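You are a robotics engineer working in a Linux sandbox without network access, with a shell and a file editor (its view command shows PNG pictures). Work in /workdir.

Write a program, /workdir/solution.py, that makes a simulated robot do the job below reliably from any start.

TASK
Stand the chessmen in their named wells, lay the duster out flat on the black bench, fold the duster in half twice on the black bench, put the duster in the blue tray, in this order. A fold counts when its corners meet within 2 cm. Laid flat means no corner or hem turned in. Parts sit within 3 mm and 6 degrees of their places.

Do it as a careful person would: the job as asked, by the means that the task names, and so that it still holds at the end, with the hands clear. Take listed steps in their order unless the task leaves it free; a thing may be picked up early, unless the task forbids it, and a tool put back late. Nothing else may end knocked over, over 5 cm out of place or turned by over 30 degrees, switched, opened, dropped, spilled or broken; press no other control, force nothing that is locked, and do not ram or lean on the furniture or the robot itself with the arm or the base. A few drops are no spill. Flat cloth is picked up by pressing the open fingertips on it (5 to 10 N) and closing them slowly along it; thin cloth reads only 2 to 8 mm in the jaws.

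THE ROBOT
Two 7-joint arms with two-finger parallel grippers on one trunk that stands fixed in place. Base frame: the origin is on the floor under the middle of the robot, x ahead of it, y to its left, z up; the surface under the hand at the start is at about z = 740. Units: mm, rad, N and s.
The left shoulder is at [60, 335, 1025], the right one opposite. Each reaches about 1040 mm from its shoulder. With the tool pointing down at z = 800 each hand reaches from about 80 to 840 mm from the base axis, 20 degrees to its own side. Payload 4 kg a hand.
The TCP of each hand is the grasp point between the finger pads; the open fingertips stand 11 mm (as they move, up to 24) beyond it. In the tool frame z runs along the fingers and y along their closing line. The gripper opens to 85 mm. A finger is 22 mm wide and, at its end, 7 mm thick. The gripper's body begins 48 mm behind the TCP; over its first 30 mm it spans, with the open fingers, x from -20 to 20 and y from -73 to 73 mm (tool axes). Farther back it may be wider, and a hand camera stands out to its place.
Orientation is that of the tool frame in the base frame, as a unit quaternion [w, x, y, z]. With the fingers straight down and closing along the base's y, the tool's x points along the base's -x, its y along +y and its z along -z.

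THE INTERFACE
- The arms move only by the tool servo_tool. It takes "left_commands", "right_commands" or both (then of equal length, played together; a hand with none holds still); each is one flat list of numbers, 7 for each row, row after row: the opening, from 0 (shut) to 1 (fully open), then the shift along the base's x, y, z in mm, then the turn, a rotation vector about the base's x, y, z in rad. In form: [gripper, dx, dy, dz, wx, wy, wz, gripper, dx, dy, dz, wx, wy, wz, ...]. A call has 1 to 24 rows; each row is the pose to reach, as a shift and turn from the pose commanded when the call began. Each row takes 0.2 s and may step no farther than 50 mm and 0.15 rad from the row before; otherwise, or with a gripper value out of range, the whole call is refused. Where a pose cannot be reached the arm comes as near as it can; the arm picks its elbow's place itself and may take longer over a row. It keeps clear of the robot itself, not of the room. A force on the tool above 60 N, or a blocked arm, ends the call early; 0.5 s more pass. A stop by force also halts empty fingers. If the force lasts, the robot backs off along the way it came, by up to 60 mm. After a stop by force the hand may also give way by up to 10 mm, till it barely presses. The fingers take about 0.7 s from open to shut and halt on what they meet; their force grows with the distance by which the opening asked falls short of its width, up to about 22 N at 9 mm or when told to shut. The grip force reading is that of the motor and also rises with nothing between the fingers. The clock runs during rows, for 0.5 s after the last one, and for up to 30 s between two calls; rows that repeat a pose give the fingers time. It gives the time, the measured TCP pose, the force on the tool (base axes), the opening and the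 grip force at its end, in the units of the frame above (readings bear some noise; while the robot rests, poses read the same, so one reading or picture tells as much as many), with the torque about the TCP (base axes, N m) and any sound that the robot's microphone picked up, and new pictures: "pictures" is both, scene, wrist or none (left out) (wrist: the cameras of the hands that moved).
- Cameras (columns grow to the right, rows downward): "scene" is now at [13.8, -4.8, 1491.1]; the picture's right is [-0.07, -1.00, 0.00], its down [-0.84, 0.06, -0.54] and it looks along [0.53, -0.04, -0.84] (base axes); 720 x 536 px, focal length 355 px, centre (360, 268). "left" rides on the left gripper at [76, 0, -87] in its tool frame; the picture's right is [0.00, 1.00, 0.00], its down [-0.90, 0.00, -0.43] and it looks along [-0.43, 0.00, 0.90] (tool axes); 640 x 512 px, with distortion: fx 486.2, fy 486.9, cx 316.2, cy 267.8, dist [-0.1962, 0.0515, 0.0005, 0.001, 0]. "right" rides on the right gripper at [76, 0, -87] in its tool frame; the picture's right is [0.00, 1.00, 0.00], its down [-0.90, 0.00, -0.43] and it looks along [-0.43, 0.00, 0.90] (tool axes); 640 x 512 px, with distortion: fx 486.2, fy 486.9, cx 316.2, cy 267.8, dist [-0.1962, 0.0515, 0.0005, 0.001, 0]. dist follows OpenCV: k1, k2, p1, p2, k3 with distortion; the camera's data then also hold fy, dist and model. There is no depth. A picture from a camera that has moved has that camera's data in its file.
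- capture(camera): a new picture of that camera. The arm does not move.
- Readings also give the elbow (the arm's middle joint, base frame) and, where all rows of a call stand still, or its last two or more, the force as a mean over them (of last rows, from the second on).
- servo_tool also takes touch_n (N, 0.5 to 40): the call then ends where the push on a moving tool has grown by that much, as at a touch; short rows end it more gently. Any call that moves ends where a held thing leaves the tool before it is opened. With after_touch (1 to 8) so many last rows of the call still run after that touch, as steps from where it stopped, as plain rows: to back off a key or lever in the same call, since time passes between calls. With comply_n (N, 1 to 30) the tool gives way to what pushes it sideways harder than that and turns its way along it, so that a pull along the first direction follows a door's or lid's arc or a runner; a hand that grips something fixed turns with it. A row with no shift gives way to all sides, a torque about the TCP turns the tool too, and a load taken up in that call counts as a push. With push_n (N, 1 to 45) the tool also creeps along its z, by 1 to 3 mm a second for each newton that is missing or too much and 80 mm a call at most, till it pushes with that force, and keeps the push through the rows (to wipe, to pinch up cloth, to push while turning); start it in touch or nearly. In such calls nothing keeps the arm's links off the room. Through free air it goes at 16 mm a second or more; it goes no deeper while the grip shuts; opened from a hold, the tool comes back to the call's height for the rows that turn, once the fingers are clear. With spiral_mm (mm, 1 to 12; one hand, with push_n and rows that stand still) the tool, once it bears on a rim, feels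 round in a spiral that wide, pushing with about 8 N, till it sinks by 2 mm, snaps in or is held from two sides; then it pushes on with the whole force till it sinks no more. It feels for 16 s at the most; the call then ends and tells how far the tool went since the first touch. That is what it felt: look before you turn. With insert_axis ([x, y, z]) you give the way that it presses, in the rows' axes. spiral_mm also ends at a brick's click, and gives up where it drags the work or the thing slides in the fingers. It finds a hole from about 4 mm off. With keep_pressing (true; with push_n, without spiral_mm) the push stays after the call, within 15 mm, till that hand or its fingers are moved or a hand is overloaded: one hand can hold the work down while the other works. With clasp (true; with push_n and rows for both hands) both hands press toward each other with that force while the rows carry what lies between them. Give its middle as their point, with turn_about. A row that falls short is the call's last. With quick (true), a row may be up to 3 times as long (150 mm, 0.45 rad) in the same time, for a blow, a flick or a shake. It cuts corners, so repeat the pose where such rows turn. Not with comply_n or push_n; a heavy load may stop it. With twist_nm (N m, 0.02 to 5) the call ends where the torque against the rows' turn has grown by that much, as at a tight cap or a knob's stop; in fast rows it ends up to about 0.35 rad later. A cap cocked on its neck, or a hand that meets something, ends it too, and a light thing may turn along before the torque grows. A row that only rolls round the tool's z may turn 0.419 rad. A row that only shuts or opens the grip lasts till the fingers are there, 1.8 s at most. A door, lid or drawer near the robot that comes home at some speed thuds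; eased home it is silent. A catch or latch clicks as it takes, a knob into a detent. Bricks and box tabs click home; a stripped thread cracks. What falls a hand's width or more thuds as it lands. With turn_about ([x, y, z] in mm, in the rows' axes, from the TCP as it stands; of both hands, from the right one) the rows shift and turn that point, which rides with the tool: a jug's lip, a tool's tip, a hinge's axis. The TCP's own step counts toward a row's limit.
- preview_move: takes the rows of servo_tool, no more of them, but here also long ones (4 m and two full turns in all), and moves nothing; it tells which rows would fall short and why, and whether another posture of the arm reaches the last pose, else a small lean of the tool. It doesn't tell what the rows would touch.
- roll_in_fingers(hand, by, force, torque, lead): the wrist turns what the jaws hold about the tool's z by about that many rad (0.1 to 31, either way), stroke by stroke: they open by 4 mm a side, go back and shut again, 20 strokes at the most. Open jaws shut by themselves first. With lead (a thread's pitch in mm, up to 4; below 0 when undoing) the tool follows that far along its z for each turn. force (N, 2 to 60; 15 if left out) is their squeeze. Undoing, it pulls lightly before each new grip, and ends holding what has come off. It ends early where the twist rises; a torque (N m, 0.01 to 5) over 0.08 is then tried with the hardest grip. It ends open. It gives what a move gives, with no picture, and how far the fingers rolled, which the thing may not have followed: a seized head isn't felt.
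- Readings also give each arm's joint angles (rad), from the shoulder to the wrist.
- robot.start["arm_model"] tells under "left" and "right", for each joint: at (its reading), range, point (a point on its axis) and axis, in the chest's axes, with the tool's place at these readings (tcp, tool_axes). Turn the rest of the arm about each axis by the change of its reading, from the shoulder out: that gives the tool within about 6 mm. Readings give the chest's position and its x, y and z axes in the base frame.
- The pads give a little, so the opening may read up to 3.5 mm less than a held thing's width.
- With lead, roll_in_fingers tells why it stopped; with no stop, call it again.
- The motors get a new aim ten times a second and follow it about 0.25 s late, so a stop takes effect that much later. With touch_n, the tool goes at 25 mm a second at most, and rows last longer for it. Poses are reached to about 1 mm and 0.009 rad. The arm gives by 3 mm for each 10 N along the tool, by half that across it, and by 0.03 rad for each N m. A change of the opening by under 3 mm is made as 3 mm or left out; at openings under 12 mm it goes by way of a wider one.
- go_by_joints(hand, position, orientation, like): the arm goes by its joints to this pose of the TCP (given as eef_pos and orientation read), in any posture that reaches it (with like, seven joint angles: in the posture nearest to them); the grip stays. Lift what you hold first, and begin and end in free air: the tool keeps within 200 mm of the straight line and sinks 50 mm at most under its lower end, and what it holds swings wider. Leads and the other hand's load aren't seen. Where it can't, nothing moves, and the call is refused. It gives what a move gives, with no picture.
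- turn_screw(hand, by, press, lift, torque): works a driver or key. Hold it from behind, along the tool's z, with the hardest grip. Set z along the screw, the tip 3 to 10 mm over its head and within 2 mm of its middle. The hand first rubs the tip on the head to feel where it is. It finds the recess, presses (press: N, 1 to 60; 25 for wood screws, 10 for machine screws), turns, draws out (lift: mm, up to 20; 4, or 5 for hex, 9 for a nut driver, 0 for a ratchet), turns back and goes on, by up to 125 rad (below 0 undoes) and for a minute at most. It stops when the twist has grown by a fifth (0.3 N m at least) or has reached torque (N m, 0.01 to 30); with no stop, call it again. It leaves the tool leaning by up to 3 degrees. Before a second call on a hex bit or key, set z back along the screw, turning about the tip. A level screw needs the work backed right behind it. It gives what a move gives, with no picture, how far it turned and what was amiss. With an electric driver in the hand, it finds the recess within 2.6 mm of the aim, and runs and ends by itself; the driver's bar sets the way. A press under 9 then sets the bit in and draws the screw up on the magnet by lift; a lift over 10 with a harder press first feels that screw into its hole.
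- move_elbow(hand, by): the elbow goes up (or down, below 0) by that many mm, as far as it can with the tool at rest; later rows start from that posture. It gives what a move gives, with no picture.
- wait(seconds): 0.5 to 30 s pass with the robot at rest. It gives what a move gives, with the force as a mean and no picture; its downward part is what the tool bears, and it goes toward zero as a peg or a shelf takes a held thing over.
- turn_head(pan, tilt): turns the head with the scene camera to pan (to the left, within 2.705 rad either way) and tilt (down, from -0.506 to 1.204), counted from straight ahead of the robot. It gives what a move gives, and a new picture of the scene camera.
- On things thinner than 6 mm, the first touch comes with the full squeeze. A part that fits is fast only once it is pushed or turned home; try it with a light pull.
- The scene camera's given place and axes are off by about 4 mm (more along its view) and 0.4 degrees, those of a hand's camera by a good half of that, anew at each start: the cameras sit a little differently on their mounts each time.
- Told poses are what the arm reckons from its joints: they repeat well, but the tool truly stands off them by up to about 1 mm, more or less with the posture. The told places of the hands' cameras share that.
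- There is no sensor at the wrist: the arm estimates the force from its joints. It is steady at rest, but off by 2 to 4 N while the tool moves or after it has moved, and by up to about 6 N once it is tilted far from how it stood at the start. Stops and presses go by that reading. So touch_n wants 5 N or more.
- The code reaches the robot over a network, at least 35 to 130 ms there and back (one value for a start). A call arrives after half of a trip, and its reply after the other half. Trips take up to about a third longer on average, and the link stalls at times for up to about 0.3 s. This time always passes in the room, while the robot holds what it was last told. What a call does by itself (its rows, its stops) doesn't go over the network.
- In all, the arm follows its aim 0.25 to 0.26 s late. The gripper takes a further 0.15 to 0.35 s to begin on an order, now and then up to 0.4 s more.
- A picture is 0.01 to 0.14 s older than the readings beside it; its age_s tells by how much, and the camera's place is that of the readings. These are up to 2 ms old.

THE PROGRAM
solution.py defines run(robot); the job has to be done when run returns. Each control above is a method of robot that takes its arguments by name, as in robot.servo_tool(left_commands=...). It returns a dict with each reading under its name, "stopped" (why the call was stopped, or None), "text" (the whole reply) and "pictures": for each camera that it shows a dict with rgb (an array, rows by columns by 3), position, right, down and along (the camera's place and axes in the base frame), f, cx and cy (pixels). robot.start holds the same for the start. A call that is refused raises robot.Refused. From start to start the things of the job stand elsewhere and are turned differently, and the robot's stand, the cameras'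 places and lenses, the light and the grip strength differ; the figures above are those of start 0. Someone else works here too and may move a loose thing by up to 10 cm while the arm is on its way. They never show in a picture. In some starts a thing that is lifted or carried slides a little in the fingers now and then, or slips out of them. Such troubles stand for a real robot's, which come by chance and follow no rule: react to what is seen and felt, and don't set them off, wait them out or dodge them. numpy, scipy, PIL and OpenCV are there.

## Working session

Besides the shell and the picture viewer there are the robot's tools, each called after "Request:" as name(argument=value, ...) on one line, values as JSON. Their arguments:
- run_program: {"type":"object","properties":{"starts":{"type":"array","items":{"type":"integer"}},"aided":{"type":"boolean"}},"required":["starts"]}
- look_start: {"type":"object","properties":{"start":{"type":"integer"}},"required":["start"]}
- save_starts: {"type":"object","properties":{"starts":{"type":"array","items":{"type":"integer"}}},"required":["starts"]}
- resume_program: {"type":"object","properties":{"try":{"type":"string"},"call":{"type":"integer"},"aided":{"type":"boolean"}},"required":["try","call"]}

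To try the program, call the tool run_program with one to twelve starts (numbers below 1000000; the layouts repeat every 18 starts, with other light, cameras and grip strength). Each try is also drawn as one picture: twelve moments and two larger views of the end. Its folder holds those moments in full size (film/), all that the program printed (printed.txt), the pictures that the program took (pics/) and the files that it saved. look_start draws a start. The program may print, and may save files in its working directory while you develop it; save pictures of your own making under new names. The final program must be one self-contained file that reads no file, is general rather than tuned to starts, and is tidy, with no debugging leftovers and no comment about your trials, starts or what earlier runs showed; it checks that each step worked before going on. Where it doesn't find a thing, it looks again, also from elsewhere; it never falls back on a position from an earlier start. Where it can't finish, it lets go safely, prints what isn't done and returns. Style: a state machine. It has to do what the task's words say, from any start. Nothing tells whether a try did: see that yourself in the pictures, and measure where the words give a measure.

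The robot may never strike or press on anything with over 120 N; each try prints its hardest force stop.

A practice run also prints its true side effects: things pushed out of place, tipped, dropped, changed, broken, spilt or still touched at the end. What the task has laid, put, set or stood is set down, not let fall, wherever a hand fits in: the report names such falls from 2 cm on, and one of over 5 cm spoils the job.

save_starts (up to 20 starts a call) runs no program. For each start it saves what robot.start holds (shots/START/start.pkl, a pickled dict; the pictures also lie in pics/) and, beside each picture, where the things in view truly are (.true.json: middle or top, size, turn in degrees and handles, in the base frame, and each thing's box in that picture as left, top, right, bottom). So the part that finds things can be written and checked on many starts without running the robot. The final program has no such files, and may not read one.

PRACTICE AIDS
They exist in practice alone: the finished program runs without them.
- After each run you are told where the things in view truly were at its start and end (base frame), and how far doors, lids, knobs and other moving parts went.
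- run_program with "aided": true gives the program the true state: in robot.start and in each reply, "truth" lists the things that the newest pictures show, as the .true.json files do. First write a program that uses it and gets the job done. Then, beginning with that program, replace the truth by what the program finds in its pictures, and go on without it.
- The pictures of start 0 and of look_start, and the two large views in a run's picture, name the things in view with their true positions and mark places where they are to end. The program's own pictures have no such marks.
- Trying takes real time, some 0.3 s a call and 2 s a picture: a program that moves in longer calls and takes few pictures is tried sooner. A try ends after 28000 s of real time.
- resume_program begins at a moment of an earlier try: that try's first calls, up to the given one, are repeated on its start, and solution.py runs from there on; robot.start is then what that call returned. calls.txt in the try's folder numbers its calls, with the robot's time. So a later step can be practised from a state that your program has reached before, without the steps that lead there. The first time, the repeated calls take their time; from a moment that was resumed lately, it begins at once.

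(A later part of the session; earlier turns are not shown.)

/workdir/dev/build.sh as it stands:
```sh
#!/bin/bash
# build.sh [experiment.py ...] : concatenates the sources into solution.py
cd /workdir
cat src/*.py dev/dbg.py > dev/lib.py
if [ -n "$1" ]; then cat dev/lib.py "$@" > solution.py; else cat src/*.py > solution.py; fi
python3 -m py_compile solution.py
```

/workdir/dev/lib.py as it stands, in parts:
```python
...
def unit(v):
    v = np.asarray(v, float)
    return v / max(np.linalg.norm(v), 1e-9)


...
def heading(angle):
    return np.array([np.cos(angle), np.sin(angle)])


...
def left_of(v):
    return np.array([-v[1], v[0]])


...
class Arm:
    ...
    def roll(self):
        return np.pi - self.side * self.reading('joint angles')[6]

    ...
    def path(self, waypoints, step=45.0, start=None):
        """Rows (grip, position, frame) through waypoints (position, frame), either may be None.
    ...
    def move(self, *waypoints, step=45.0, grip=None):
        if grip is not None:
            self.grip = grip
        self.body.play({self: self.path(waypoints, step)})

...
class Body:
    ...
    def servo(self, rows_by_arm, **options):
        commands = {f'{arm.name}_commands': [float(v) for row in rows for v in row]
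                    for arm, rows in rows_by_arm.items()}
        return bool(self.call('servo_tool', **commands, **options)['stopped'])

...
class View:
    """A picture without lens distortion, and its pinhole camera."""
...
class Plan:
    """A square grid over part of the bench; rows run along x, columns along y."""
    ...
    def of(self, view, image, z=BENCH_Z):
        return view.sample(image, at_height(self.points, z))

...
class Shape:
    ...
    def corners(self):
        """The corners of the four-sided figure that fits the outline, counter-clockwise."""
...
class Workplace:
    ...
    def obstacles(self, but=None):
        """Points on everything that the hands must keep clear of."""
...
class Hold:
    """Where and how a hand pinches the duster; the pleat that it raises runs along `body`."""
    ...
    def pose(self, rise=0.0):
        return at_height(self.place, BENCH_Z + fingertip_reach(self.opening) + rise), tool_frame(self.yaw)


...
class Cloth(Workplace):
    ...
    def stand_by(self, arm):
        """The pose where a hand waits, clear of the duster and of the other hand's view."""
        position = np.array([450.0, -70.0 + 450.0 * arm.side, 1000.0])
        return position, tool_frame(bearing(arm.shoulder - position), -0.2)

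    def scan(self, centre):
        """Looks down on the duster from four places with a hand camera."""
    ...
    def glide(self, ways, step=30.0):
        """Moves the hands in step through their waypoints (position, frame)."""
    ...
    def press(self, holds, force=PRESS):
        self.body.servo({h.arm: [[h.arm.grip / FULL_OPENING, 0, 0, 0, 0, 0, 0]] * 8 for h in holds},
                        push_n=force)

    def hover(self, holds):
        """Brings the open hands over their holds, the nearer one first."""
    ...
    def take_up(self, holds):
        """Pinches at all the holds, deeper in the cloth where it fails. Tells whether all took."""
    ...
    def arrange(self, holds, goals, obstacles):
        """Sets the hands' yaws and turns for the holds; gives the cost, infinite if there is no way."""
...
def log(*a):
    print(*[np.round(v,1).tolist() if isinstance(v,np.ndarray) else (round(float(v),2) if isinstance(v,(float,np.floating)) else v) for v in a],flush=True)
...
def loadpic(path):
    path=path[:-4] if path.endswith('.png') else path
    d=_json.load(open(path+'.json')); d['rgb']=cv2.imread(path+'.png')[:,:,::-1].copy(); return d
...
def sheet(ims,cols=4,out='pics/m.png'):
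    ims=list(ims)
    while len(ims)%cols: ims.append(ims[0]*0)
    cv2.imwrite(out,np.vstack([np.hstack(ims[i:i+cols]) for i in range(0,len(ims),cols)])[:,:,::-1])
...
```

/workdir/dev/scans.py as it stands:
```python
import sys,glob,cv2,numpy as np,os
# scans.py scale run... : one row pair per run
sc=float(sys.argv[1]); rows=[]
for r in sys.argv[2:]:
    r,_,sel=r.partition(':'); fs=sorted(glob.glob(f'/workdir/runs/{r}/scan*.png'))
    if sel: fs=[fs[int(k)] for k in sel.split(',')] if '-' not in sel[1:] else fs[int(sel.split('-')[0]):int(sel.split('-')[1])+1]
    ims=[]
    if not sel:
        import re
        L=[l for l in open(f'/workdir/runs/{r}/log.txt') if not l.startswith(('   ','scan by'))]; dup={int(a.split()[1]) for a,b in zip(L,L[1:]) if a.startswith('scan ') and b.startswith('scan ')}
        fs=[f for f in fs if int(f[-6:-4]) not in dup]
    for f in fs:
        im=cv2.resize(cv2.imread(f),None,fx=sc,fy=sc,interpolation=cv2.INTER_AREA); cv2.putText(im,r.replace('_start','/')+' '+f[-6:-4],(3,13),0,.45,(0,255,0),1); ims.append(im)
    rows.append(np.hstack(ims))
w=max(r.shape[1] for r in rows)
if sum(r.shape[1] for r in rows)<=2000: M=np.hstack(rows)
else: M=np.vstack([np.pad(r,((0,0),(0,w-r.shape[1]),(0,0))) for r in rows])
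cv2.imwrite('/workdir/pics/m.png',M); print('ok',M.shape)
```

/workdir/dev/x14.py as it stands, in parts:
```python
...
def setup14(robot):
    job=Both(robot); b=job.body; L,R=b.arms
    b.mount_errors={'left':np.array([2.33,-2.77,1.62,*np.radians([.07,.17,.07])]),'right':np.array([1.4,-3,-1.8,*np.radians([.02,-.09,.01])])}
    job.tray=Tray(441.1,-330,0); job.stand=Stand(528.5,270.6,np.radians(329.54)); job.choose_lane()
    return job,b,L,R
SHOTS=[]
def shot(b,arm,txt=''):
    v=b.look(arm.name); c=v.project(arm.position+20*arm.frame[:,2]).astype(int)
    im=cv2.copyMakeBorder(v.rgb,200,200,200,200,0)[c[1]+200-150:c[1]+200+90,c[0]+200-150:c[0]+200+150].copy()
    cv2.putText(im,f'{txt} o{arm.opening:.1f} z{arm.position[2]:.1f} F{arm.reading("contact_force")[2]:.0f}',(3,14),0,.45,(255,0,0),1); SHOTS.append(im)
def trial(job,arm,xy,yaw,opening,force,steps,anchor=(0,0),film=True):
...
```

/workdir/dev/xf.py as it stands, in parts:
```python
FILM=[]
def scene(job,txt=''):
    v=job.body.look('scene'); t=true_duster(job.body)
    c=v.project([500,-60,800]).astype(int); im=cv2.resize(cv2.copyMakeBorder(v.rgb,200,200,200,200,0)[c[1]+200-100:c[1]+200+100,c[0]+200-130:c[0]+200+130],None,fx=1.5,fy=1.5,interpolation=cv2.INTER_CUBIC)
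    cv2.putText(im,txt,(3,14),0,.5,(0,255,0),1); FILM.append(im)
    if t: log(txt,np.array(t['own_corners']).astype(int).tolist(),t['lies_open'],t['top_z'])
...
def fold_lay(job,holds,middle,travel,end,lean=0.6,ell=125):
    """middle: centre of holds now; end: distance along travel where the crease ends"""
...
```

View /workdir/runs/027_start14/film.png

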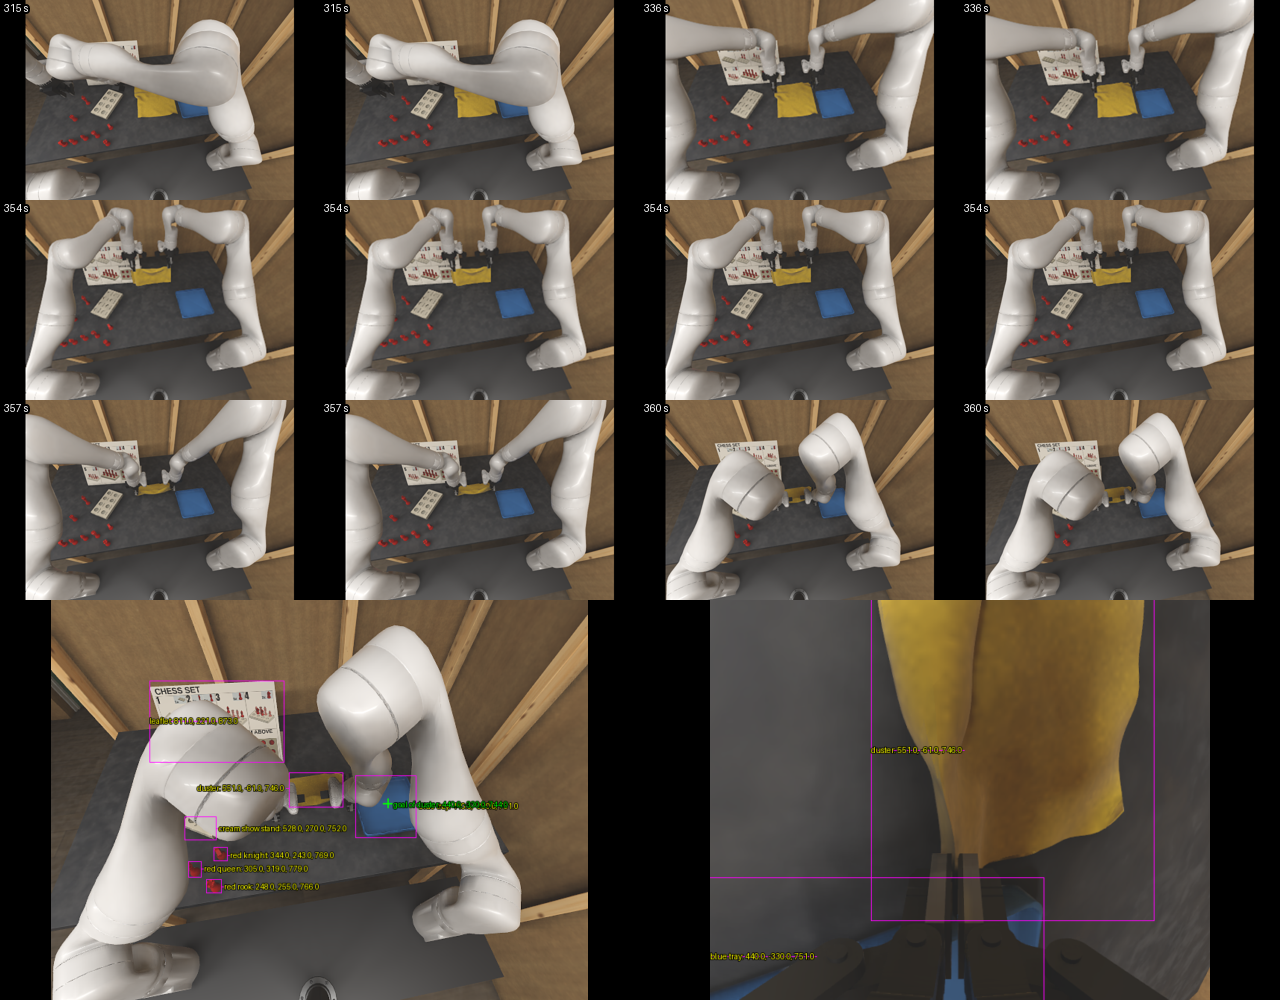

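```bash
cd /workdir && cat > dev/e.py <<'EOF'
def run(robot):
    job,b,L,R=setup14(robot)
    C=np.array([[373.4, -200.3], [667.1, -203.4], [665.7, 86.8], [378, 86]])
    mids=(C+np.roll(C,-1,0))/2; ml,mr=mids[mids[:,1].argmax()],mids[mids[:,1].argmin()]; d=unit(ml-mr)
    holds=[Hold(L,ml-22*d,-d,38),Hold(R,mr+17*d,d,38)]
    print(job.arrange(holds,[h.body for h in holds],job.obstacles()),[h.yaw for h in holds])
    for h in holds: h.turn=0
    print(job.take_up(holds),L.opening,R.opening)
    fold_lay(job,holds,None,-left_of(d),10,lean=.5)
    s=job.scan(np.array([470.,-60])); scene(job,'end'); C=s.corners(); log(C)
    c=C.mean(0); h=Hold(R,c,heading(0.),44); h.yaw=0.
    print(job.take_up([h]),R.opening)
    fold_lay(job,[h],None,np.array([0,1.]),50,lean=.5)
    s=job.scan(np.array([470.,-60])); scene(job,'end'); C=s.corners(); log(C)
    sheet(FILM,4,'shots.png')
EOF
dev/build.sh dev/x14.py dev/xf.py dev/e.py
```

```text
(no output)
```

Request:
resume_program(try="024_start14", call=145, aided=true)

```text
start 14: the program ran to its end; ended at 403 s after 48 calls; force stops 0; side effects: none; picture: runs/028_start14/film.png
truly, at the start (base frame, mm): cream show stand middle [528.0, 270.0, 752.0], turned -31.0 degrees; red bishop middle [300.0, 388.0, 771.0], turned 55.0 degrees; red queen middle [305.0, 319.0, 779.0], turned -173.0 degrees; red king middle [559.0, 412.0, 786.0], turned -13.0 degrees; red bishop middle [287.0, 447.0, 771.0], turned 32.0 degrees; red rook middle [441.0, 477.0, 766.0], turned -168.0 degrees; red knight middle [285.0, 503.0, 769.0], turned 13.0 degrees; red knight middle [344.0, 243.0, 769.0], turned -154.0 degrees; red rook middle [248.0, 255.0, 766.0], turned 75.0 degrees; duster middle [458.0, 90.0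, 760.0], its own corners [[526.0, 83.0, 742.0], [517.0, -7.0, 741.0], [399.0, 114.0, 742.0], [497.0, 204.0, 741.0]], 27% lying open; black bench top [610.0, 30.0, 740.0], turned -90.0 degrees; tray top [440.0, -330.0, 744.0], turned -90.0 degrees; blue tray middle [440.0, -330.0, 751.0], turned -90.0 degrees; leaflet middle [811.0, 221.0, 873.0], turned -94.0 degrees
truly, at the end (base frame, mm): cream show stand middle [528.0, 270.0, 752.0], turned -31.0 degrees; red bishop middle [300.0, 388.0, 771.0], turned 55.0 degrees; red queen middle [305.0, 319.0, 779.0], turned -173.0 degrees; red king middle [559.0, 412.0, 786.0], turned -13.0 degrees; red bishop middle [287.0, 447.0, 771.0], turned 32.0 degrees; red rook middle [441.0, 477.0, 766.0], turned -168.0 degrees; red knight middle [285.0, 503.0, 769.0], turned 13.0 degrees; red knight middle [344.0, 243.0, 769.0], turned -154.0 degrees; red rook middle [248.0, 255.0, 766.0], turned 75.0 degrees; duster middle [491.0, -86.0, 751.0], its own corners [[393.0, -130.0, 741.0], [410.0, -118.0, 741.0], [513.0, -84.0, 741.0], [505.0, -172.0, 741.0]], 30% lying open; black bench top [610.0, 30.0, 740.0], turned -90.0 degrees; tray top [440.0, -330.0, 744.0], turned -90.0 degrees; blue tray middle [440.0, -330.0, 751.0], turned -90.0 degrees; leaflet middle [811.0, 221.0, 873.0], turned -94.0 degrees
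0.0 [np.float64(1.565245646593893), np.float64(4.706838300183686)]
True 2.3 2.3
lay0 [[335, -209, 761], [339, 60, 759], [346, 81, 762], [352, -185, 777]] 0.12 906.0
lay1 [[334, -205, 741], [340, 82, 741], [361, 86, 741], [366, -182, 741]] 0.42 817.0
lay2 [[402, -210, 743], [407, 82, 742], [406, 83, 741], [419, -186, 741]] 0.49 761.0
end [[399, -202, 744], [428, 90, 742], [426, 89, 741], [419, -181, 741]] 0.5 759.0
[[395.2, -200.8], [539.8, -207.0], [565.6, 81.6], [422.0, 91.1]]
True 2.1
lay0 [[407, -238, 762], [416, -188, 758], [502, -107, 741], [492, -201, 741]] 0.16 907.0
lay1 [[397, -206, 741], [414, -149, 745], [514, -96, 741], [492, -203, 741]] 0.23 820.0
lay2 [[393, -130, 741], [410, -117, 741], [512, -84, 741], [505, -172, 741]] 0.3 790.0
end [[393, -130, 741], [410, -118, 741], [513, -84, 741], [505, -172, 741]] 0.3 789.0
[[385.4, -163.8], [576.7, -185.9], [548.0, -7.3], [423.6, 11.4]]
```

View /workdir/runs/028_start14/shots.png

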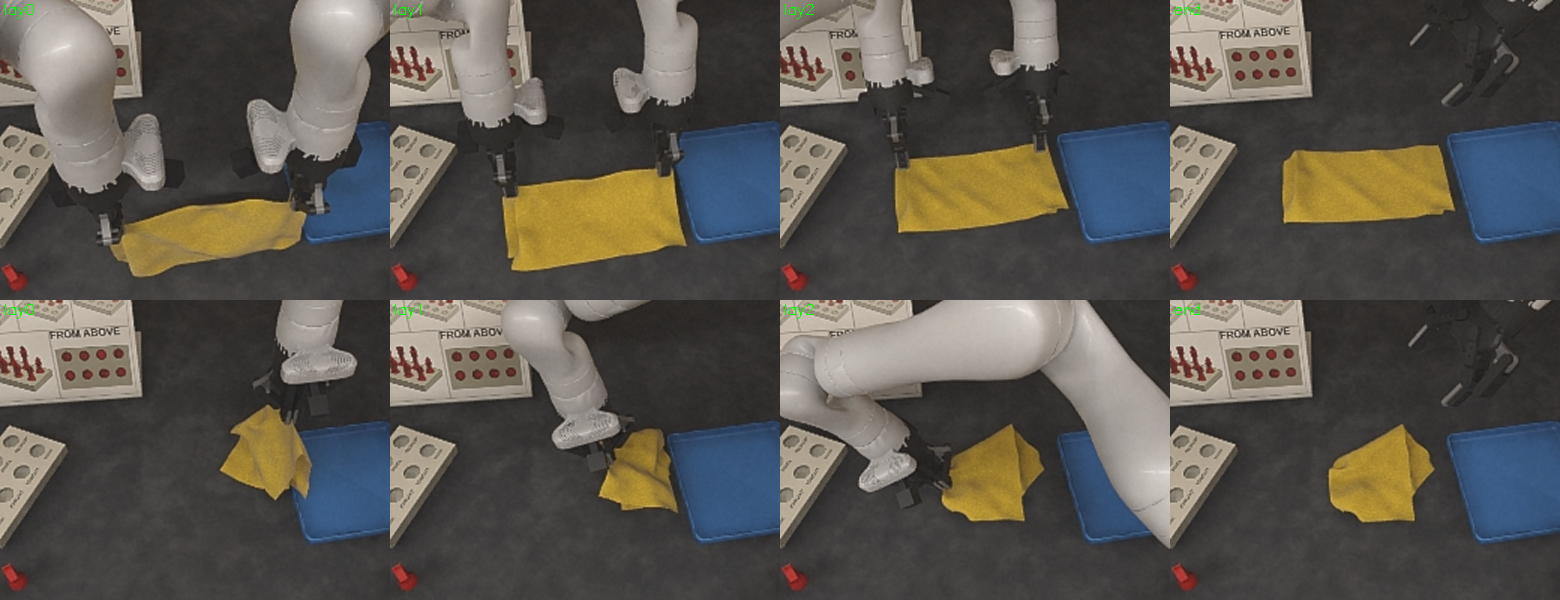

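```bash
cd /workdir && python3 dev/scans.py 1 028_start14
```

```text
ok (880, 880, 3)
```

View /workdir/pics/m.png

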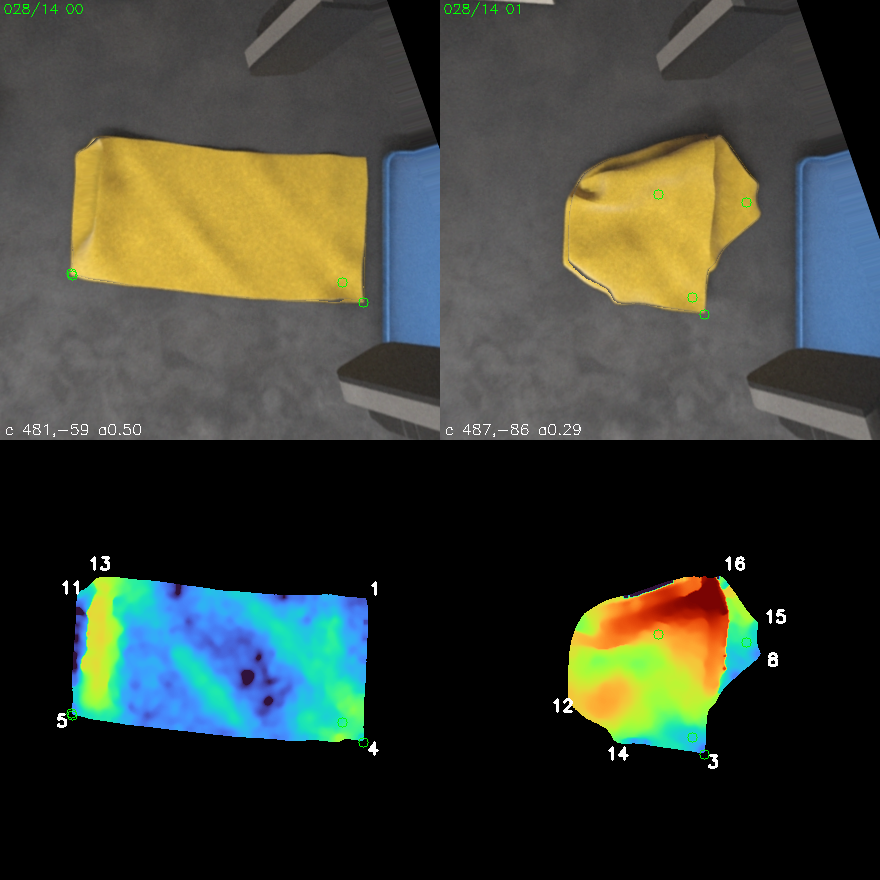

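```bash
cd /workdir && sed -n 160,180p runs/028_start14/calls.txt | cut -c1-100; python3 - <<'EOF'
import json,glob
for s in range(18):
    f=sorted(glob.glob(f'shots/{s}/pics/*scene*.true.json'))[0]
    d=json.load(open(f)); d=d if isinstance(d,list) else d.get('things',d)
    g={t['name']:t for t in d}
    def m(n): 
        t=g.get(n); 
        return None if t is None else ([round(v) for v in (t.get('middle') or t.get('top'))[:2]],round(t.get('turn',t.get('turned',0)) or 0))
    print(s,'tray',m('blue tray'),'stand',m('cream show stand'),'bench',m('black bench'),'leaf',m('leaflet'),'duster',m('duster'))
print(g['black bench'])
EOF
```

```text
160 353.0 s servo_tool
161 356.4 s servo_tool
162 356.6 s capture
163 358.6 s servo_tool
164 358.8 s capture
165 360.9 s servo_tool
166 361.0 s capture
167 362.4 s servo_tool
168 362.5 s capture
169 364.7 s capture
170 365.6 s servo_tool
171 369.1 s servo_tool
172 370.6 s servo_tool
173 371.9 s servo_tool
174 374.1 s servo_tool
175 377.2 s servo_tool
176 378.6 s servo_tool
177 382.3 s servo_tool
178 382.4 s capture
179 384.7 s servo_tool
180 384.8 s captureTraceback (most recent call last):
  File "<stdin>", line 9, in <module>
  File "<stdin>", line 8, in m
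TypeError: 'NoneType' object is not subscriptable
```

```bash
cd /workdir && python3 - <<'EOF'
import json,glob
for s in range(18):
    f=sorted(glob.glob(f'shots/{s}/pics/*scene*.true.json'))[0]
    d=json.load(open(f)); d=d if isinstance(d,list) else d.get('things',d)
    g={t['name']:t for t in d}
    if s==0: print(g['black bench'],g['duster'])
    def m(n): 
        t=g.get(n)
        if t is None: return None
        p=[v for k,v in t.items() if isinstance(v,list) and len(v)==3][0]
        return [round(v) for v in p[:2]]+[round(v) for k,v in t.items() if 'turn' in k or 'yaw' in k]
    print(s,'tray',m('blue tray'),'stand',m('cream show stand'),'bench',m('black bench'),'leaf',m('leaflet'),'duster',m('duster'))
EOF
cat > dev/e.py <<'EOF'
def run(robot):
    job,b,L,R=setup14(robot)
    L.move(job.stand_by(L))
    # folded cloth: (395,-201),(540,-207),(566,82),(422,91)
    for xy,op,f in (((420,-140),44,14),((428,-60),70,8),((436,20),80,20),((532,-130),40,7),((540,-50),60,8)):
        o=trial(job,R,xy,0.0,op,f,[list(np.arange(op-7,16,-7))+[14],[0]])
        log(xy,op,f,'->',o)
    sheet(SHOTS,5,'shots.png')
EOF
dev/build.sh dev/x14.py dev/xf.py dev/e.py
```

```text
{'name': 'black bench', 'top': [610.0, -70.0, 740.0], 'size': [1380.0, 780.0], 'yaw': -90.0} {'name': 'duster', 'centre': [494.0, -67.0, 764.0], 'corners': [[547.0, -158.0, 760.0], [530.0, 35.0, 768.0], [440.0, 9.0, 767.0], [514.0, -168.0, 755.0]], 'top_z': 815.0, 'own_corners': [[536.0, -87.0, 740.0], [518.0, -163.0, 741.0], [410.0, -84.0, 743.0], [529.0, 5.0, 741.0]], 'lies_open': 0.2, 'box': [328, 238, 411, 293]}
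0 tray None stand [578, 133, -101] bench [610, -70, -90] leaf None duster [494, -67]
1 tray [440, -280, -90] stand [482, 428, 83] bench [610, 80, -90] leaf [797, 399, -81] duster [472, 161]
2 tray [440, -280, -90] stand [536, 348, -153] bench None leaf [841, 344, -87] duster [566, 137]
3 tray [440, -380, -90] stand [526, 182, 116] bench [610, -20, -90] leaf [800, 242, -97] duster [504, 5]
4 tray [440, -330, -90] stand [535, 202, -177] bench [610, 30, -90] leaf None duster [468, 36]
5 tray [490, -380, -90] stand [583, 339, 147] bench [660, -20, -90] leaf None duster [538, 21]
6 tray None stand [560, 172, 115] bench [610, -70, -90] leaf [862, 139, -95] duster [456, -26]
7 tray None stand [552, 364, -156] bench [660, -70, -90] leaf [839, 207, -76] duster [537, -66]
8 tray [540, -380, -90] stand [599, 198, -81] bench [710, -20, -90] leaf None duster [653, 36]
9 tray [490, -330, -90] stand [606, 384, 102] bench [660, 30, -90] leaf [886, 236, -82] duster [589, 49]
10 tray [540, -330, -90] stand [645, 318, 180] bench [710, 30, -90] leaf None duster [616, 141]
11 tray [540, -330, -90] stand [668, 242, -113] bench [710, 30, -90] leaf None duster [560, 65]
12 tray [440, -430, -90] stand [579, 94, -93] bench [610, -70, -90] leaf [810, 145, -106] duster [454, -61]
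13 tray None stand [572, 228, 57] bench [660, 30, -90] leaf None duster [521, 106]
14 tray [440, -330, -90] stand [528, 270, -31] bench [610, 30, -90] leaf [811, 221, -94] duster [458, 90]
15 tray [490, -330, -90] stand [574, 271, -87] bench [660, 30, -90] leaf None duster [510, 66]
16 tray [490, -480, -90] stand [608, 242, 124] bench [660, -120, -90] leaf None duster [566, -40]
17 tray [440, -380, -90] stand [558, 264, 64] bench [610, -20, -90] leaf [788, 285, -90] duster [528, -4]
```

Request:
resume_program(try="028_start14", call=169, aided=true)

```text
start 14: the program ran to its end; ended at 545 s after 76 calls; force stops 0; side effects: none; picture: runs/029_start14/film.png
truly, at the start (base frame, mm): cream show stand middle [528.0, 270.0, 752.0], turned -31.0 degrees; red bishop middle [300.0, 388.0, 771.0], turned 55.0 degrees; red queen middle [305.0, 319.0, 779.0], turned -173.0 degrees; red king middle [559.0, 412.0, 786.0], turned -13.0 degrees; red bishop middle [287.0, 447.0, 771.0], turned 32.0 degrees; red rook middle [441.0, 477.0, 766.0], turned -168.0 degrees; red knight middle [285.0, 503.0, 769.0], turned 13.0 degrees; red knight middle [344.0, 243.0, 769.0], turned -154.0 degrees; red rook middle [248.0, 255.0, 766.0], turned 75.0 degrees; duster middle [458.0, 90.0, 760.0], its own corners [[526.0, 83.0, 742.0], [517.0, -7.0, 741.0], [399.0, 114.0, 742.0], [497.0, 204.0, 741.0]], 27% lying open; black bench top [610.0, 30.0, 740.0], turned -90.0 degrees; tray top [440.0, -330.0, 744.0], turned -90.0 degrees; blue tray middle [440.0, -330.0, 751.0], turned -90.0 degrees; leaflet middle [811.0, 221.0, 873.0], turned -94.0 degrees
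truly, at the end (base frame, mm): cream show stand middle [528.0, 270.0, 752.0], turned -31.0 degrees; red bishop middle [300.0, 388.0, 771.0], turned 55.0 degrees; red queen middle [305.0, 319.0, 779.0], turned -173.0 degrees; red king middle [559.0, 412.0, 786.0], turned -13.0 degrees; red bishop middle [287.0, 447.0, 771.0], turned 32.0 degrees; red rook middle [441.0, 477.0, 766.0], turned -168.0 degrees; red knight middle [285.0, 503.0, 769.0], turned 13.0 degrees; red knight middle [344.0, 243.0, 769.0], turned -154.0 degrees; red rook middle [248.0, 255.0, 766.0], turned 75.0 degrees; duster middle [483.0, -42.0, 746.0], its own corners [[405.0, -167.0, 745.0], [420.0, -3.0, 742.0], [412.0, 85.0, 741.0], [421.0, -142.0, 741.0]], 43% lying open; black bench top [610.0, 30.0, 740.0], turned -90.0 degrees; tray top [440.0, -330.0, 744.0], turned -90.0 degrees; blue tray middle [440.0, -330.0, 751.0], turned -90.0 degrees; leaflet middle [811.0, 221.0, 873.0], turned -94.0 degrees
(420, -140) 44 14 -> 1.6
(428, -60) 70 8 -> 3.2
(436, 20) 80 20 -> 76.4
(532, -130) 40 7 -> 2.1
(540, -50) 60 8 -> 2.3
```

View /workdir/runs/029_start14/shots.png

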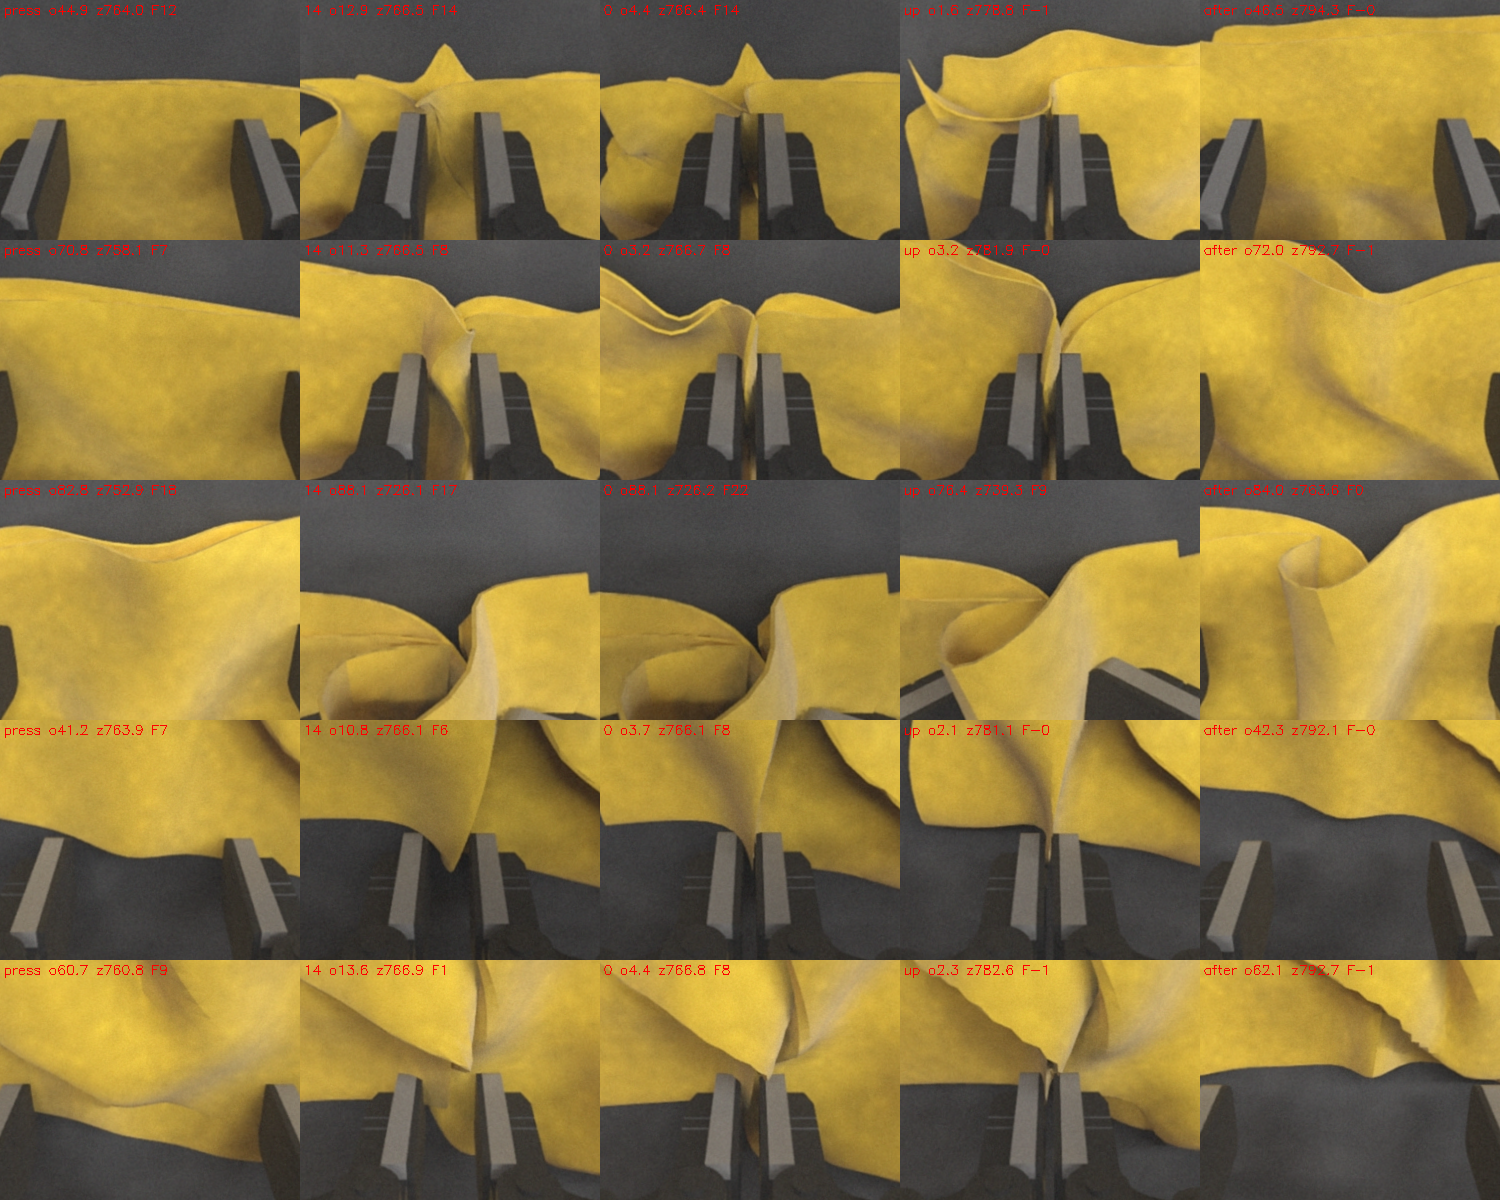

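```bash
cd /workdir && cat >> dev/xf.py <<'EOF'
def wide_pinch(job,holds,force=7):
    b=job.body
    job.hover(holds)
    job.glide({h.arm:[h.pose(35)] for h in holds}); job.glide({h.arm:[h.pose(8)] for h in holds},9); job.press(holds,force)
    rows={h.arm:[[o/85,0,0,0,0,0,0] for o in [*np.linspace(h.opening,14,int(h.opening/9))[1:],0]] for h in holds}
    for h in holds: h.arm.grip=0
    b.servo(rows,push_n=force)
    b.servo({h.arm:[[0,0,0,r,0,0,0] for r in (5,10,15)] for h in holds})
    for h in holds: shot(b,h.arm,'pinched'); log('wide',h.arm.opening)
def wide_unpinch(job,holds,force=5):
    b=job.body; job.press(holds,force)
    b.servo({h.arm:[[o/85,0,0,0,0,0,0] for o in np.linspace(14,h.opening,int(h.opening/12))] for h in holds},push_n=force)
    for h in holds: h.arm.grip=h.opening
    b.servo({h.arm:[[h.opening/85,0,0,r,0,0,0] for r in (10,25,60,100,140)] for h in holds})
EOF
cat > dev/e.py <<'EOF'
def run(robot):
    job,b,L,R=setup14(robot)
    C=np.array([[395.2, -200.8], [539.8, -207.0], [565.6, 81.6], [422.0, 91.1]])
    c=C.mean(0); along=unit(C[2]+C[3]-C[0]-C[1]); h=Hold(R,c,-left_of(along),70)
    wide_pinch(job,[h])
    fold_lay(job,[h],None,along,60,lean=.5,ell=112)
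    s=job.scan(np.array([480.,-60])); scene(job,'end'); C=s.corners(); log(C)
    sheet(FILM,4,'shots.png'); sheet(SHOTS,4,'shots2.png')
EOF
dev/build.sh dev/x14.py dev/xf.py dev/e.py
```

```text
(no output)
```

Request:
resume_program(try="028_start14", call=169, aided=true)

```text
start 14: the program ran to its end; ended at 404 s after 25 calls; force stops 0; side effects: none; picture: runs/030_start14/film.png
truly, at the start (base frame, mm): cream show stand middle [528.0, 270.0, 752.0], turned -31.0 degrees; red bishop middle [300.0, 388.0, 771.0], turned 55.0 degrees; red queen middle [305.0, 319.0, 779.0], turned -173.0 degrees; red king middle [559.0, 412.0, 786.0], turned -13.0 degrees; red bishop middle [287.0, 447.0, 771.0], turned 32.0 degrees; red rook middle [441.0, 477.0, 766.0], turned -168.0 degrees; red knight middle [285.0, 503.0, 769.0], turned 13.0 degrees; red knight middle [344.0, 243.0, 769.0], turned -154.0 degrees; red rook middle [248.0, 255.0, 766.0], turned 75.0 degrees; duster middle [458.0, 90.0, 760.0], its own corners [[526.0, 83.0, 742.0], [517.0, -7.0, 741.0], [399.0, 114.0, 742.0], [497.0, 204.0, 741.0]], 27% lying open; black bench top [610.0, 30.0, 740.0], turned -90.0 degrees; tray top [440.0, -330.0, 744.0], turned -90.0 degrees; blue tray middle [440.0, -330.0, 751.0], turned -90.0 degrees; leaflet middle [811.0, 221.0, 873.0], turned -94.0 degrees
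truly, at the end (base frame, mm): cream show stand middle [528.0, 270.0, 752.0], turned -31.0 degrees; red bishop middle [300.0, 388.0, 771.0], turned 55.0 degrees; red queen middle [305.0, 319.0, 779.0], turned -173.0 degrees; red king middle [559.0, 412.0, 786.0], turned -13.0 degrees; red bishop middle [287.0, 447.0, 771.0], turned 32.0 degrees; red rook middle [441.0, 477.0, 766.0], turned -168.0 degrees; red knight middle [285.0, 503.0, 769.0], turned 13.0 degrees; red knight middle [344.0, 243.0, 769.0], turned -154.0 degrees; red rook middle [248.0, 255.0, 766.0], turned 75.0 degrees; duster middle [496.0, 38.0, 769.0], its own corners [[465.0, 70.0, 743.0], [502.0, 81.0, 740.0], [479.0, 0.0, 740.0], [490.0, -22.0, 741.0]], 18% lying open; black bench top [610.0, 30.0, 740.0], turned -90.0 degrees; tray top [440.0, -330.0, 744.0], turned -90.0 degrees; blue tray middle [440.0, -330.0, 751.0], turned -90.0 degrees; leaflet middle [811.0, 221.0, 873.0], turned -94.0 degrees
wide 9.7
lay0 [[408, -207, 763], [441, -156, 750], [460, -123, 741], [468, -161, 754]] 0.14 904.0
lay1 [[406, -184, 741], [442, -121, 741], [455, -109, 741], [476, -151, 751]] 0.2 818.0
lay2 [[409, -104, 741], [465, -78, 740], [452, -101, 741], [489, -133, 741]] 0.26 786.0
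end [[465, 70, 743], [502, 81, 740], [479, 0, 740], [490, -22, 741]] 0.18 841.0
[[478.4, -34.7], [556.5, -44.4], [582.6, 81.8], [413.4, 109.4]]
```

View /workdir/runs/030_start14/shots.png

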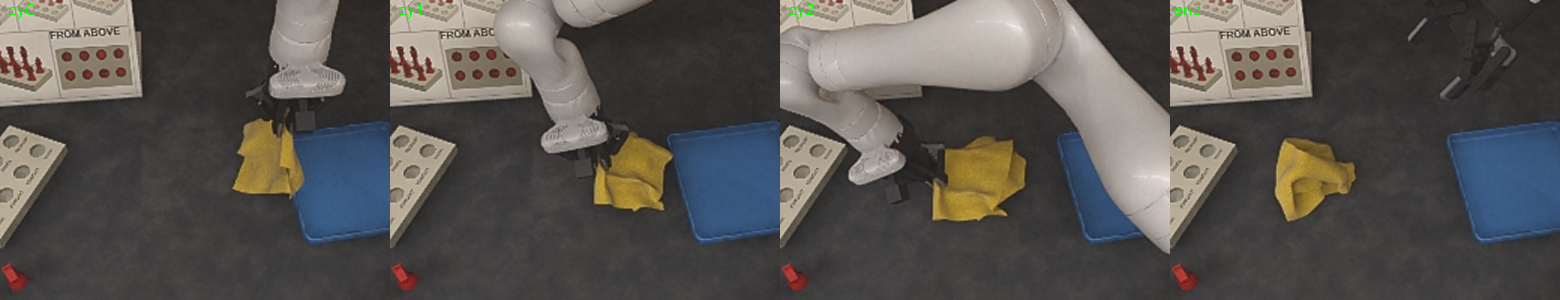

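View /workdir/runs/030_start14/shots2.png

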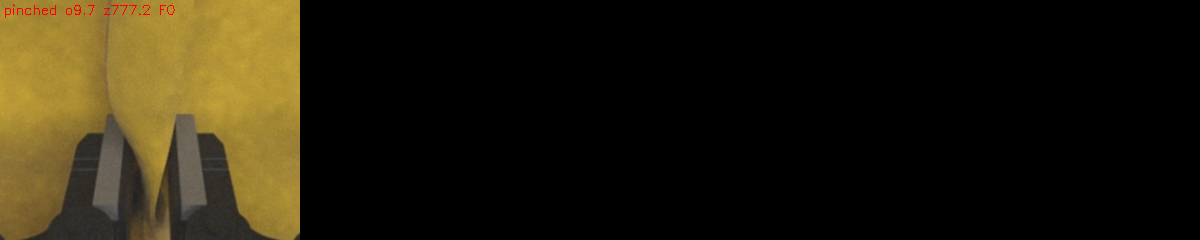

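```bash
cd /workdir && cut -c1-30,100-260 runs/030_start14/trace.txt | head -20
```

```text
1 365.7 servo_t |l 450.4 380.05 -150.2 1047.1 F 0.5 -0.2 -0.5 o 85.1 q -0.6 0.3 -0.7 1.8 -0.5 1.1 1.9 
2 369.7 servo_t |l 450.5 379.96 -59.4 885.2 F 0.6 -1.0 1.3 o 69.9 q 0.2 0.7 -0.6 1.5 0.4 1.1 2.1 
3 371.1 servo_t |l 450.4 379.90 -58.2 791.4 F 1.0 -1.2 0.2 o 69.9 q 0.3 0.8 -0.5 1.6 0.5 0.8 2.0 
4 372.6 servo_t |l 450.5 379.96 -59.4 763.8 F -0.5 -2.3 0.2 o 69.9 q 0.3 0.9 -0.5 1.6 0.6 0.8 2.0 
5 374.8 servo_t push_n=7 |l 450 |r 481.1 -58.8 757.8 F -1.8 -2.6 7.0 o 70.8 q 0.3 0.9 -0.5 1.6 0.6 0.8 2.0 
6 378.7 servo_t push_n=7 |l 450 |r 481.7 -57.4 766.8 F 1.1 0.8 8.4 o 9.9 q 0.3 0.9 -0.5 1.6 0.6 0.8 2.0 
7 379.9 servo_t |l 450.3 379.94 -59.4 777.2 F 0.8 0.3 0.3 o 9.7 q 0.2 0.9 -0.5 1.6 0.6 0.8 2.0 
8 379.9 capture camera=right |9 0.0 |r 480.4 -59.4 777.2 F 0.8 0.3 0.3 o 9.7 q 0.2 0.9 -0.5 1.6 0.6 0.8 2.0 
9 384.0 servo_t |l 450.3 379.89 -198.3 901.0 F 0.6 -2.6 -0.5 o 9.7 q -0.2 0.5 -0.7 1.8 0.4 1.0 2.4 
10 384.0 capture camera=scene .9 0.0 |r 467.9 -198.3 901.0 F 0.6 -2.6 -0.5 o 9.7 q -0.2 0.5 -0.7 1.8 0.4 1.0 2.4 
11 386.4 servo_t |l 450.3 380..9 -82.8 813.4 F -1.7 -2.4 -1.3 o 9.7 q 0.4 0.9 -0.5 1.5 0.6 1.1 2.0 
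12 386.4 capture camera=scene .9 0.0 |r 478.9 -82.8 813.4 F -1.7 -2.4 -1.3 o 9.7 q 0.4 0.9 -0.5 1.5 0.6 1.1 2.0 
13 388.4 servo_t |l 450.3 379.7 12.9 769.6 F -0.8 -1.2 0.4 o 9.7 q 0.7 1.2 -0.4 0.9 0.6 1.6 2.0 
14 388.4 capture camera=scene 9 0.0 |r 486.7 12.9 769.6 F -0.8 -1.2 0.4 o 9.7 q 0.7 1.2 -0.4 0.9 0.6 1.6 2.0 
15 389.8 servo_t |l 450.3 379.5 12.4 769.2 F -0.9 -0.4 0.5 o 15.6 q 0.7 1.2 -0.4 0.9 0.6 1.6 2.0 
16 393.4 servo_t |l 450.3 379..1 57.4 909.3 F -1.0 -0.1 -0.8 o 15.6 q 0.5 0.8 -0.6 1.2 0.5 1.3 2.0 
17 396.9 servo_t |l 449.9 380..9 -125.1 1046.8 F 0.4 1.2 0.0 o 85.1 q -0.2 0.8 -0.6 1.0 -0.2 1.6 1.5 
18 396.9 capture camera=right .9 0.0 |r 547.9 -125.1 1046.8 F 0.4 1.2 0.0 o 85.1 q -0.2 0.8 -0.6 1.0 -0.2 1.6 1.5 
19 398.5 servo_t |l 449.4 380..9 -28.0 1056.0 F 0.1 0.8 0.1 o 85.1 q 0.2 0.7 -0.5 0.9 -0.0 1.6 1.2 
20 398.5 capture camera=right .9 0.0 |r 523.9 -28.0 1056.0 F 0.1 0.8 0.1 o 85.1 q 0.2 0.7 -0.5 0.9 -0.0 1.6 1.2 
```

```bash
cd /workdir && ls runs/024_start2/pics | head -30; python3 - <<'EOF'
import sys; sys.path.insert(0,'dev')
from lib import *
import glob
ims=[]
for s in (2,4,6,9,10,14):
    f=sorted(glob.glob(f'runs/024_start{s}/pics/*scene.png'))[1]
    v=View(loadpic(f)); im=np.clip(v.rgb*1.6,0,255).astype(np.uint8)[130:,60:660].copy(); ims.append(im)
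sheet(ims,3)
EOF
```

```text
000_left.json
000_left.png
000_right.json
000_right.png
000_scene.json
000_scene.png
005_scene.json
005_scene.png
008_left.json
008_left.png
011_left.json
011_left.png
013_left.json
013_left.png
016_left.json
016_left.png
020_scene.json
020_scene.png
024_right.json
024_right.png
026_right.json
026_right.png
029_right.json
029_right.png
031_right.json
031_right.png
034_scene.json
034_scene.png
036_left.json
036_left.png
```

View /workdir/pics/m.png

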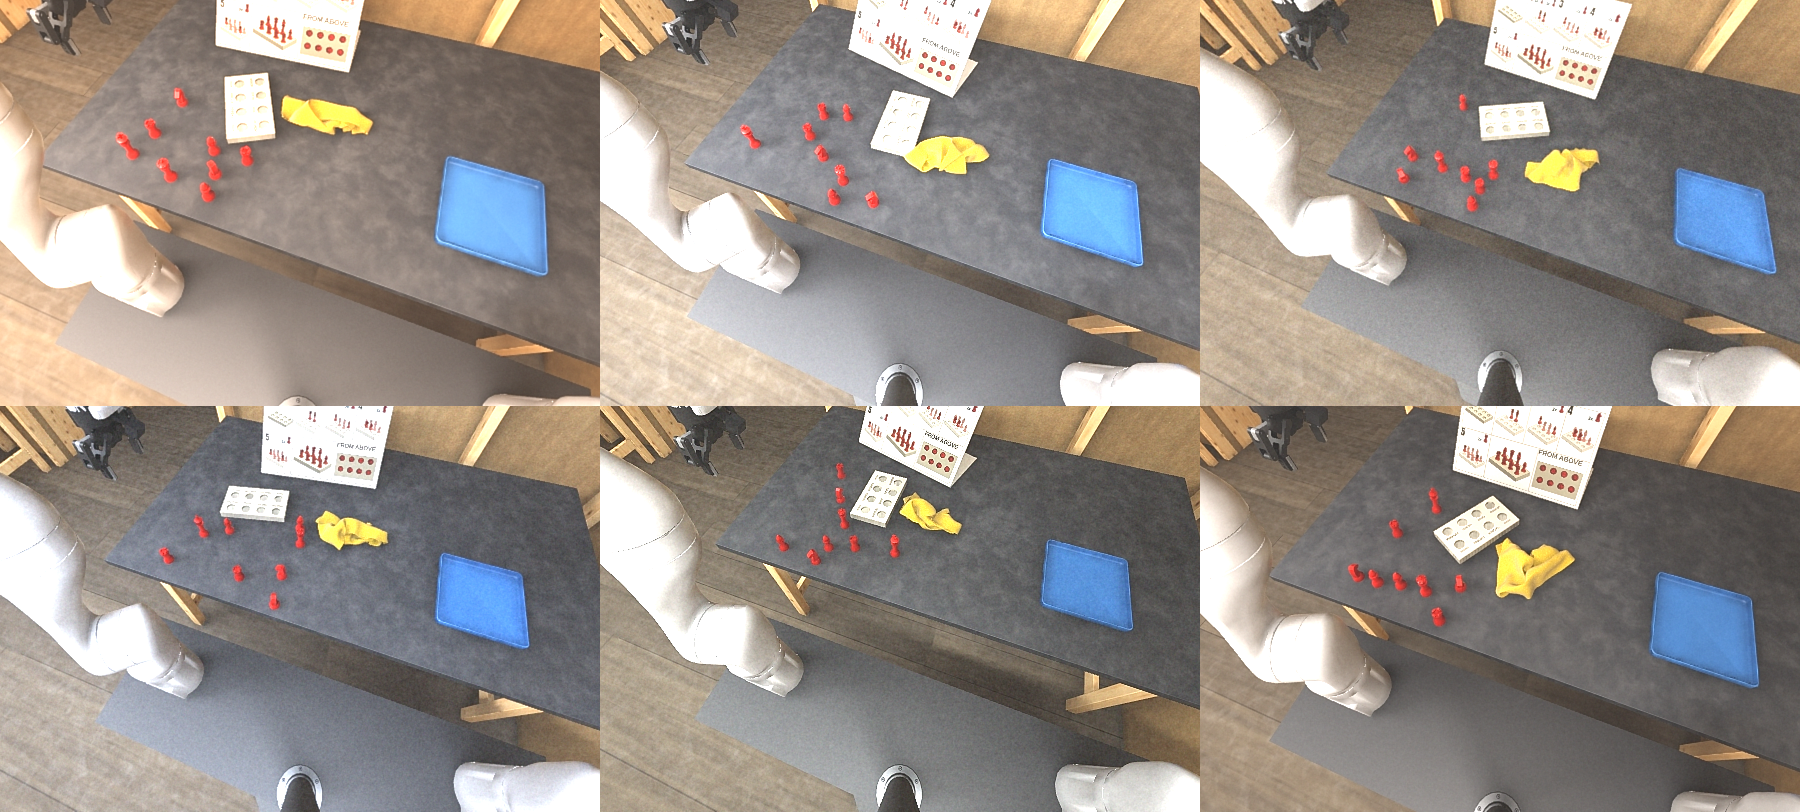

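```bash
cd /workdir && python3 - <<'EOF'
import sys; sys.path.insert(0,'dev')
from lib import *
import glob,json
def front_edge(view):
    plan=Plan((170,-240),(450,240),2.0)
    r,g,b=np.moveaxis(np.log(np.median(plan.of(view,view.rgb),1)+5),1,0)
    rise=ndimage.gaussian_filter1d(b,1.5,order=1)
    return plan.points[rise.argmax(),0,0], rise.max(), np.sort(rise[np.abs(np.arange(len(rise))-rise.argmax())>8])[-1]
for s in (2,4,6,9,10,14):
    for f in sorted(glob.glob(f'runs/024_start{s}/pics/*scene.png'))[1:4]:
        print(s,np.round(front_edge(View(loadpic(f))),3),end=' ')
    print()
for s in range(18):
    f=sorted(glob.glob(f'shots/{s}/pics/*scene.png'))[0]
    print(s,np.round(front_edge(View(loadpic(f))),3),end=' ')
EOF
```

```text
2 [2.10e+02 1.11e-01 6.00e-03] 2 [2.14e+02 1.05e-01 7.00e-03] 2 [2.12e+02 1.09e-01 7.00e-03] 
4 [2.12e+02 1.09e-01 6.00e-03] 4 [2.14e+02 1.11e-01 7.00e-03] 4 [2.14e+02 1.15e-01 6.00e-03] 
6 [2.14e+02 1.05e-01 4.00e-03] 6 [2.14e+02 9.80e-02 5.00e-03] 6 [2.14e+02 1.00e-01 4.00e-03] 
9 [2.52e+02 9.50e-02 6.00e-03] 9 [2.52e+02 9.30e-02 8.00e-03] 9 [2.52e+02 9.60e-02 6.00e-03] 
10 [3.1e+02 9.8e-02 3.1e-02] 10 [3.1e+02 9.3e-02 2.5e-02] 10 [3.1e+02 9.9e-02 2.7e-02] 
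14 [2.02e+02 1.02e-01 7.00e-03] 14 [2.06e+02 1.01e-01 7.00e-03] 14 [2.04e+02 1.02e-01 6.00e-03] 
0 [2.12e+02 1.08e-01 5.00e-03] 1 [2.16e+02 9.70e-02 7.00e-03] 2 [2.12e+02 1.08e-01 7.00e-03] 3 [2.10e+02 1.12e-01 5.00e-03] 4 [2.14e+02 1.16e-01 7.00e-03] 5 [2.56e+02 9.50e-02 1.30e-02] 6 [2.14e+02 1.04e-01 2.00e-03] 7 [2.64e+02 9.10e-02 8.00e-03] 8 [3.2e+02 8.9e-02 2.6e-02] 9 [2.52e+02 9.50e-02 7.00e-03] 10 [3.1e+02 9.5e-02 3.1e-02] 11 [3.16e+02 8.90e-02 2.90e-02] 12 [2.16e+02 1.10e-01 4.00e-03] 13 [2.58e+02 9.70e-02 8.00e-03] 14 [2.02e+02 1.02e-01 7.00e-03] 15 [2.6e+02 9.9e-02 5.0e-03] 16 [2.6e+02 9.8e-02 5.0e-03] 17 [2.1e+02 1.0e-01 6.0e-03] 
```

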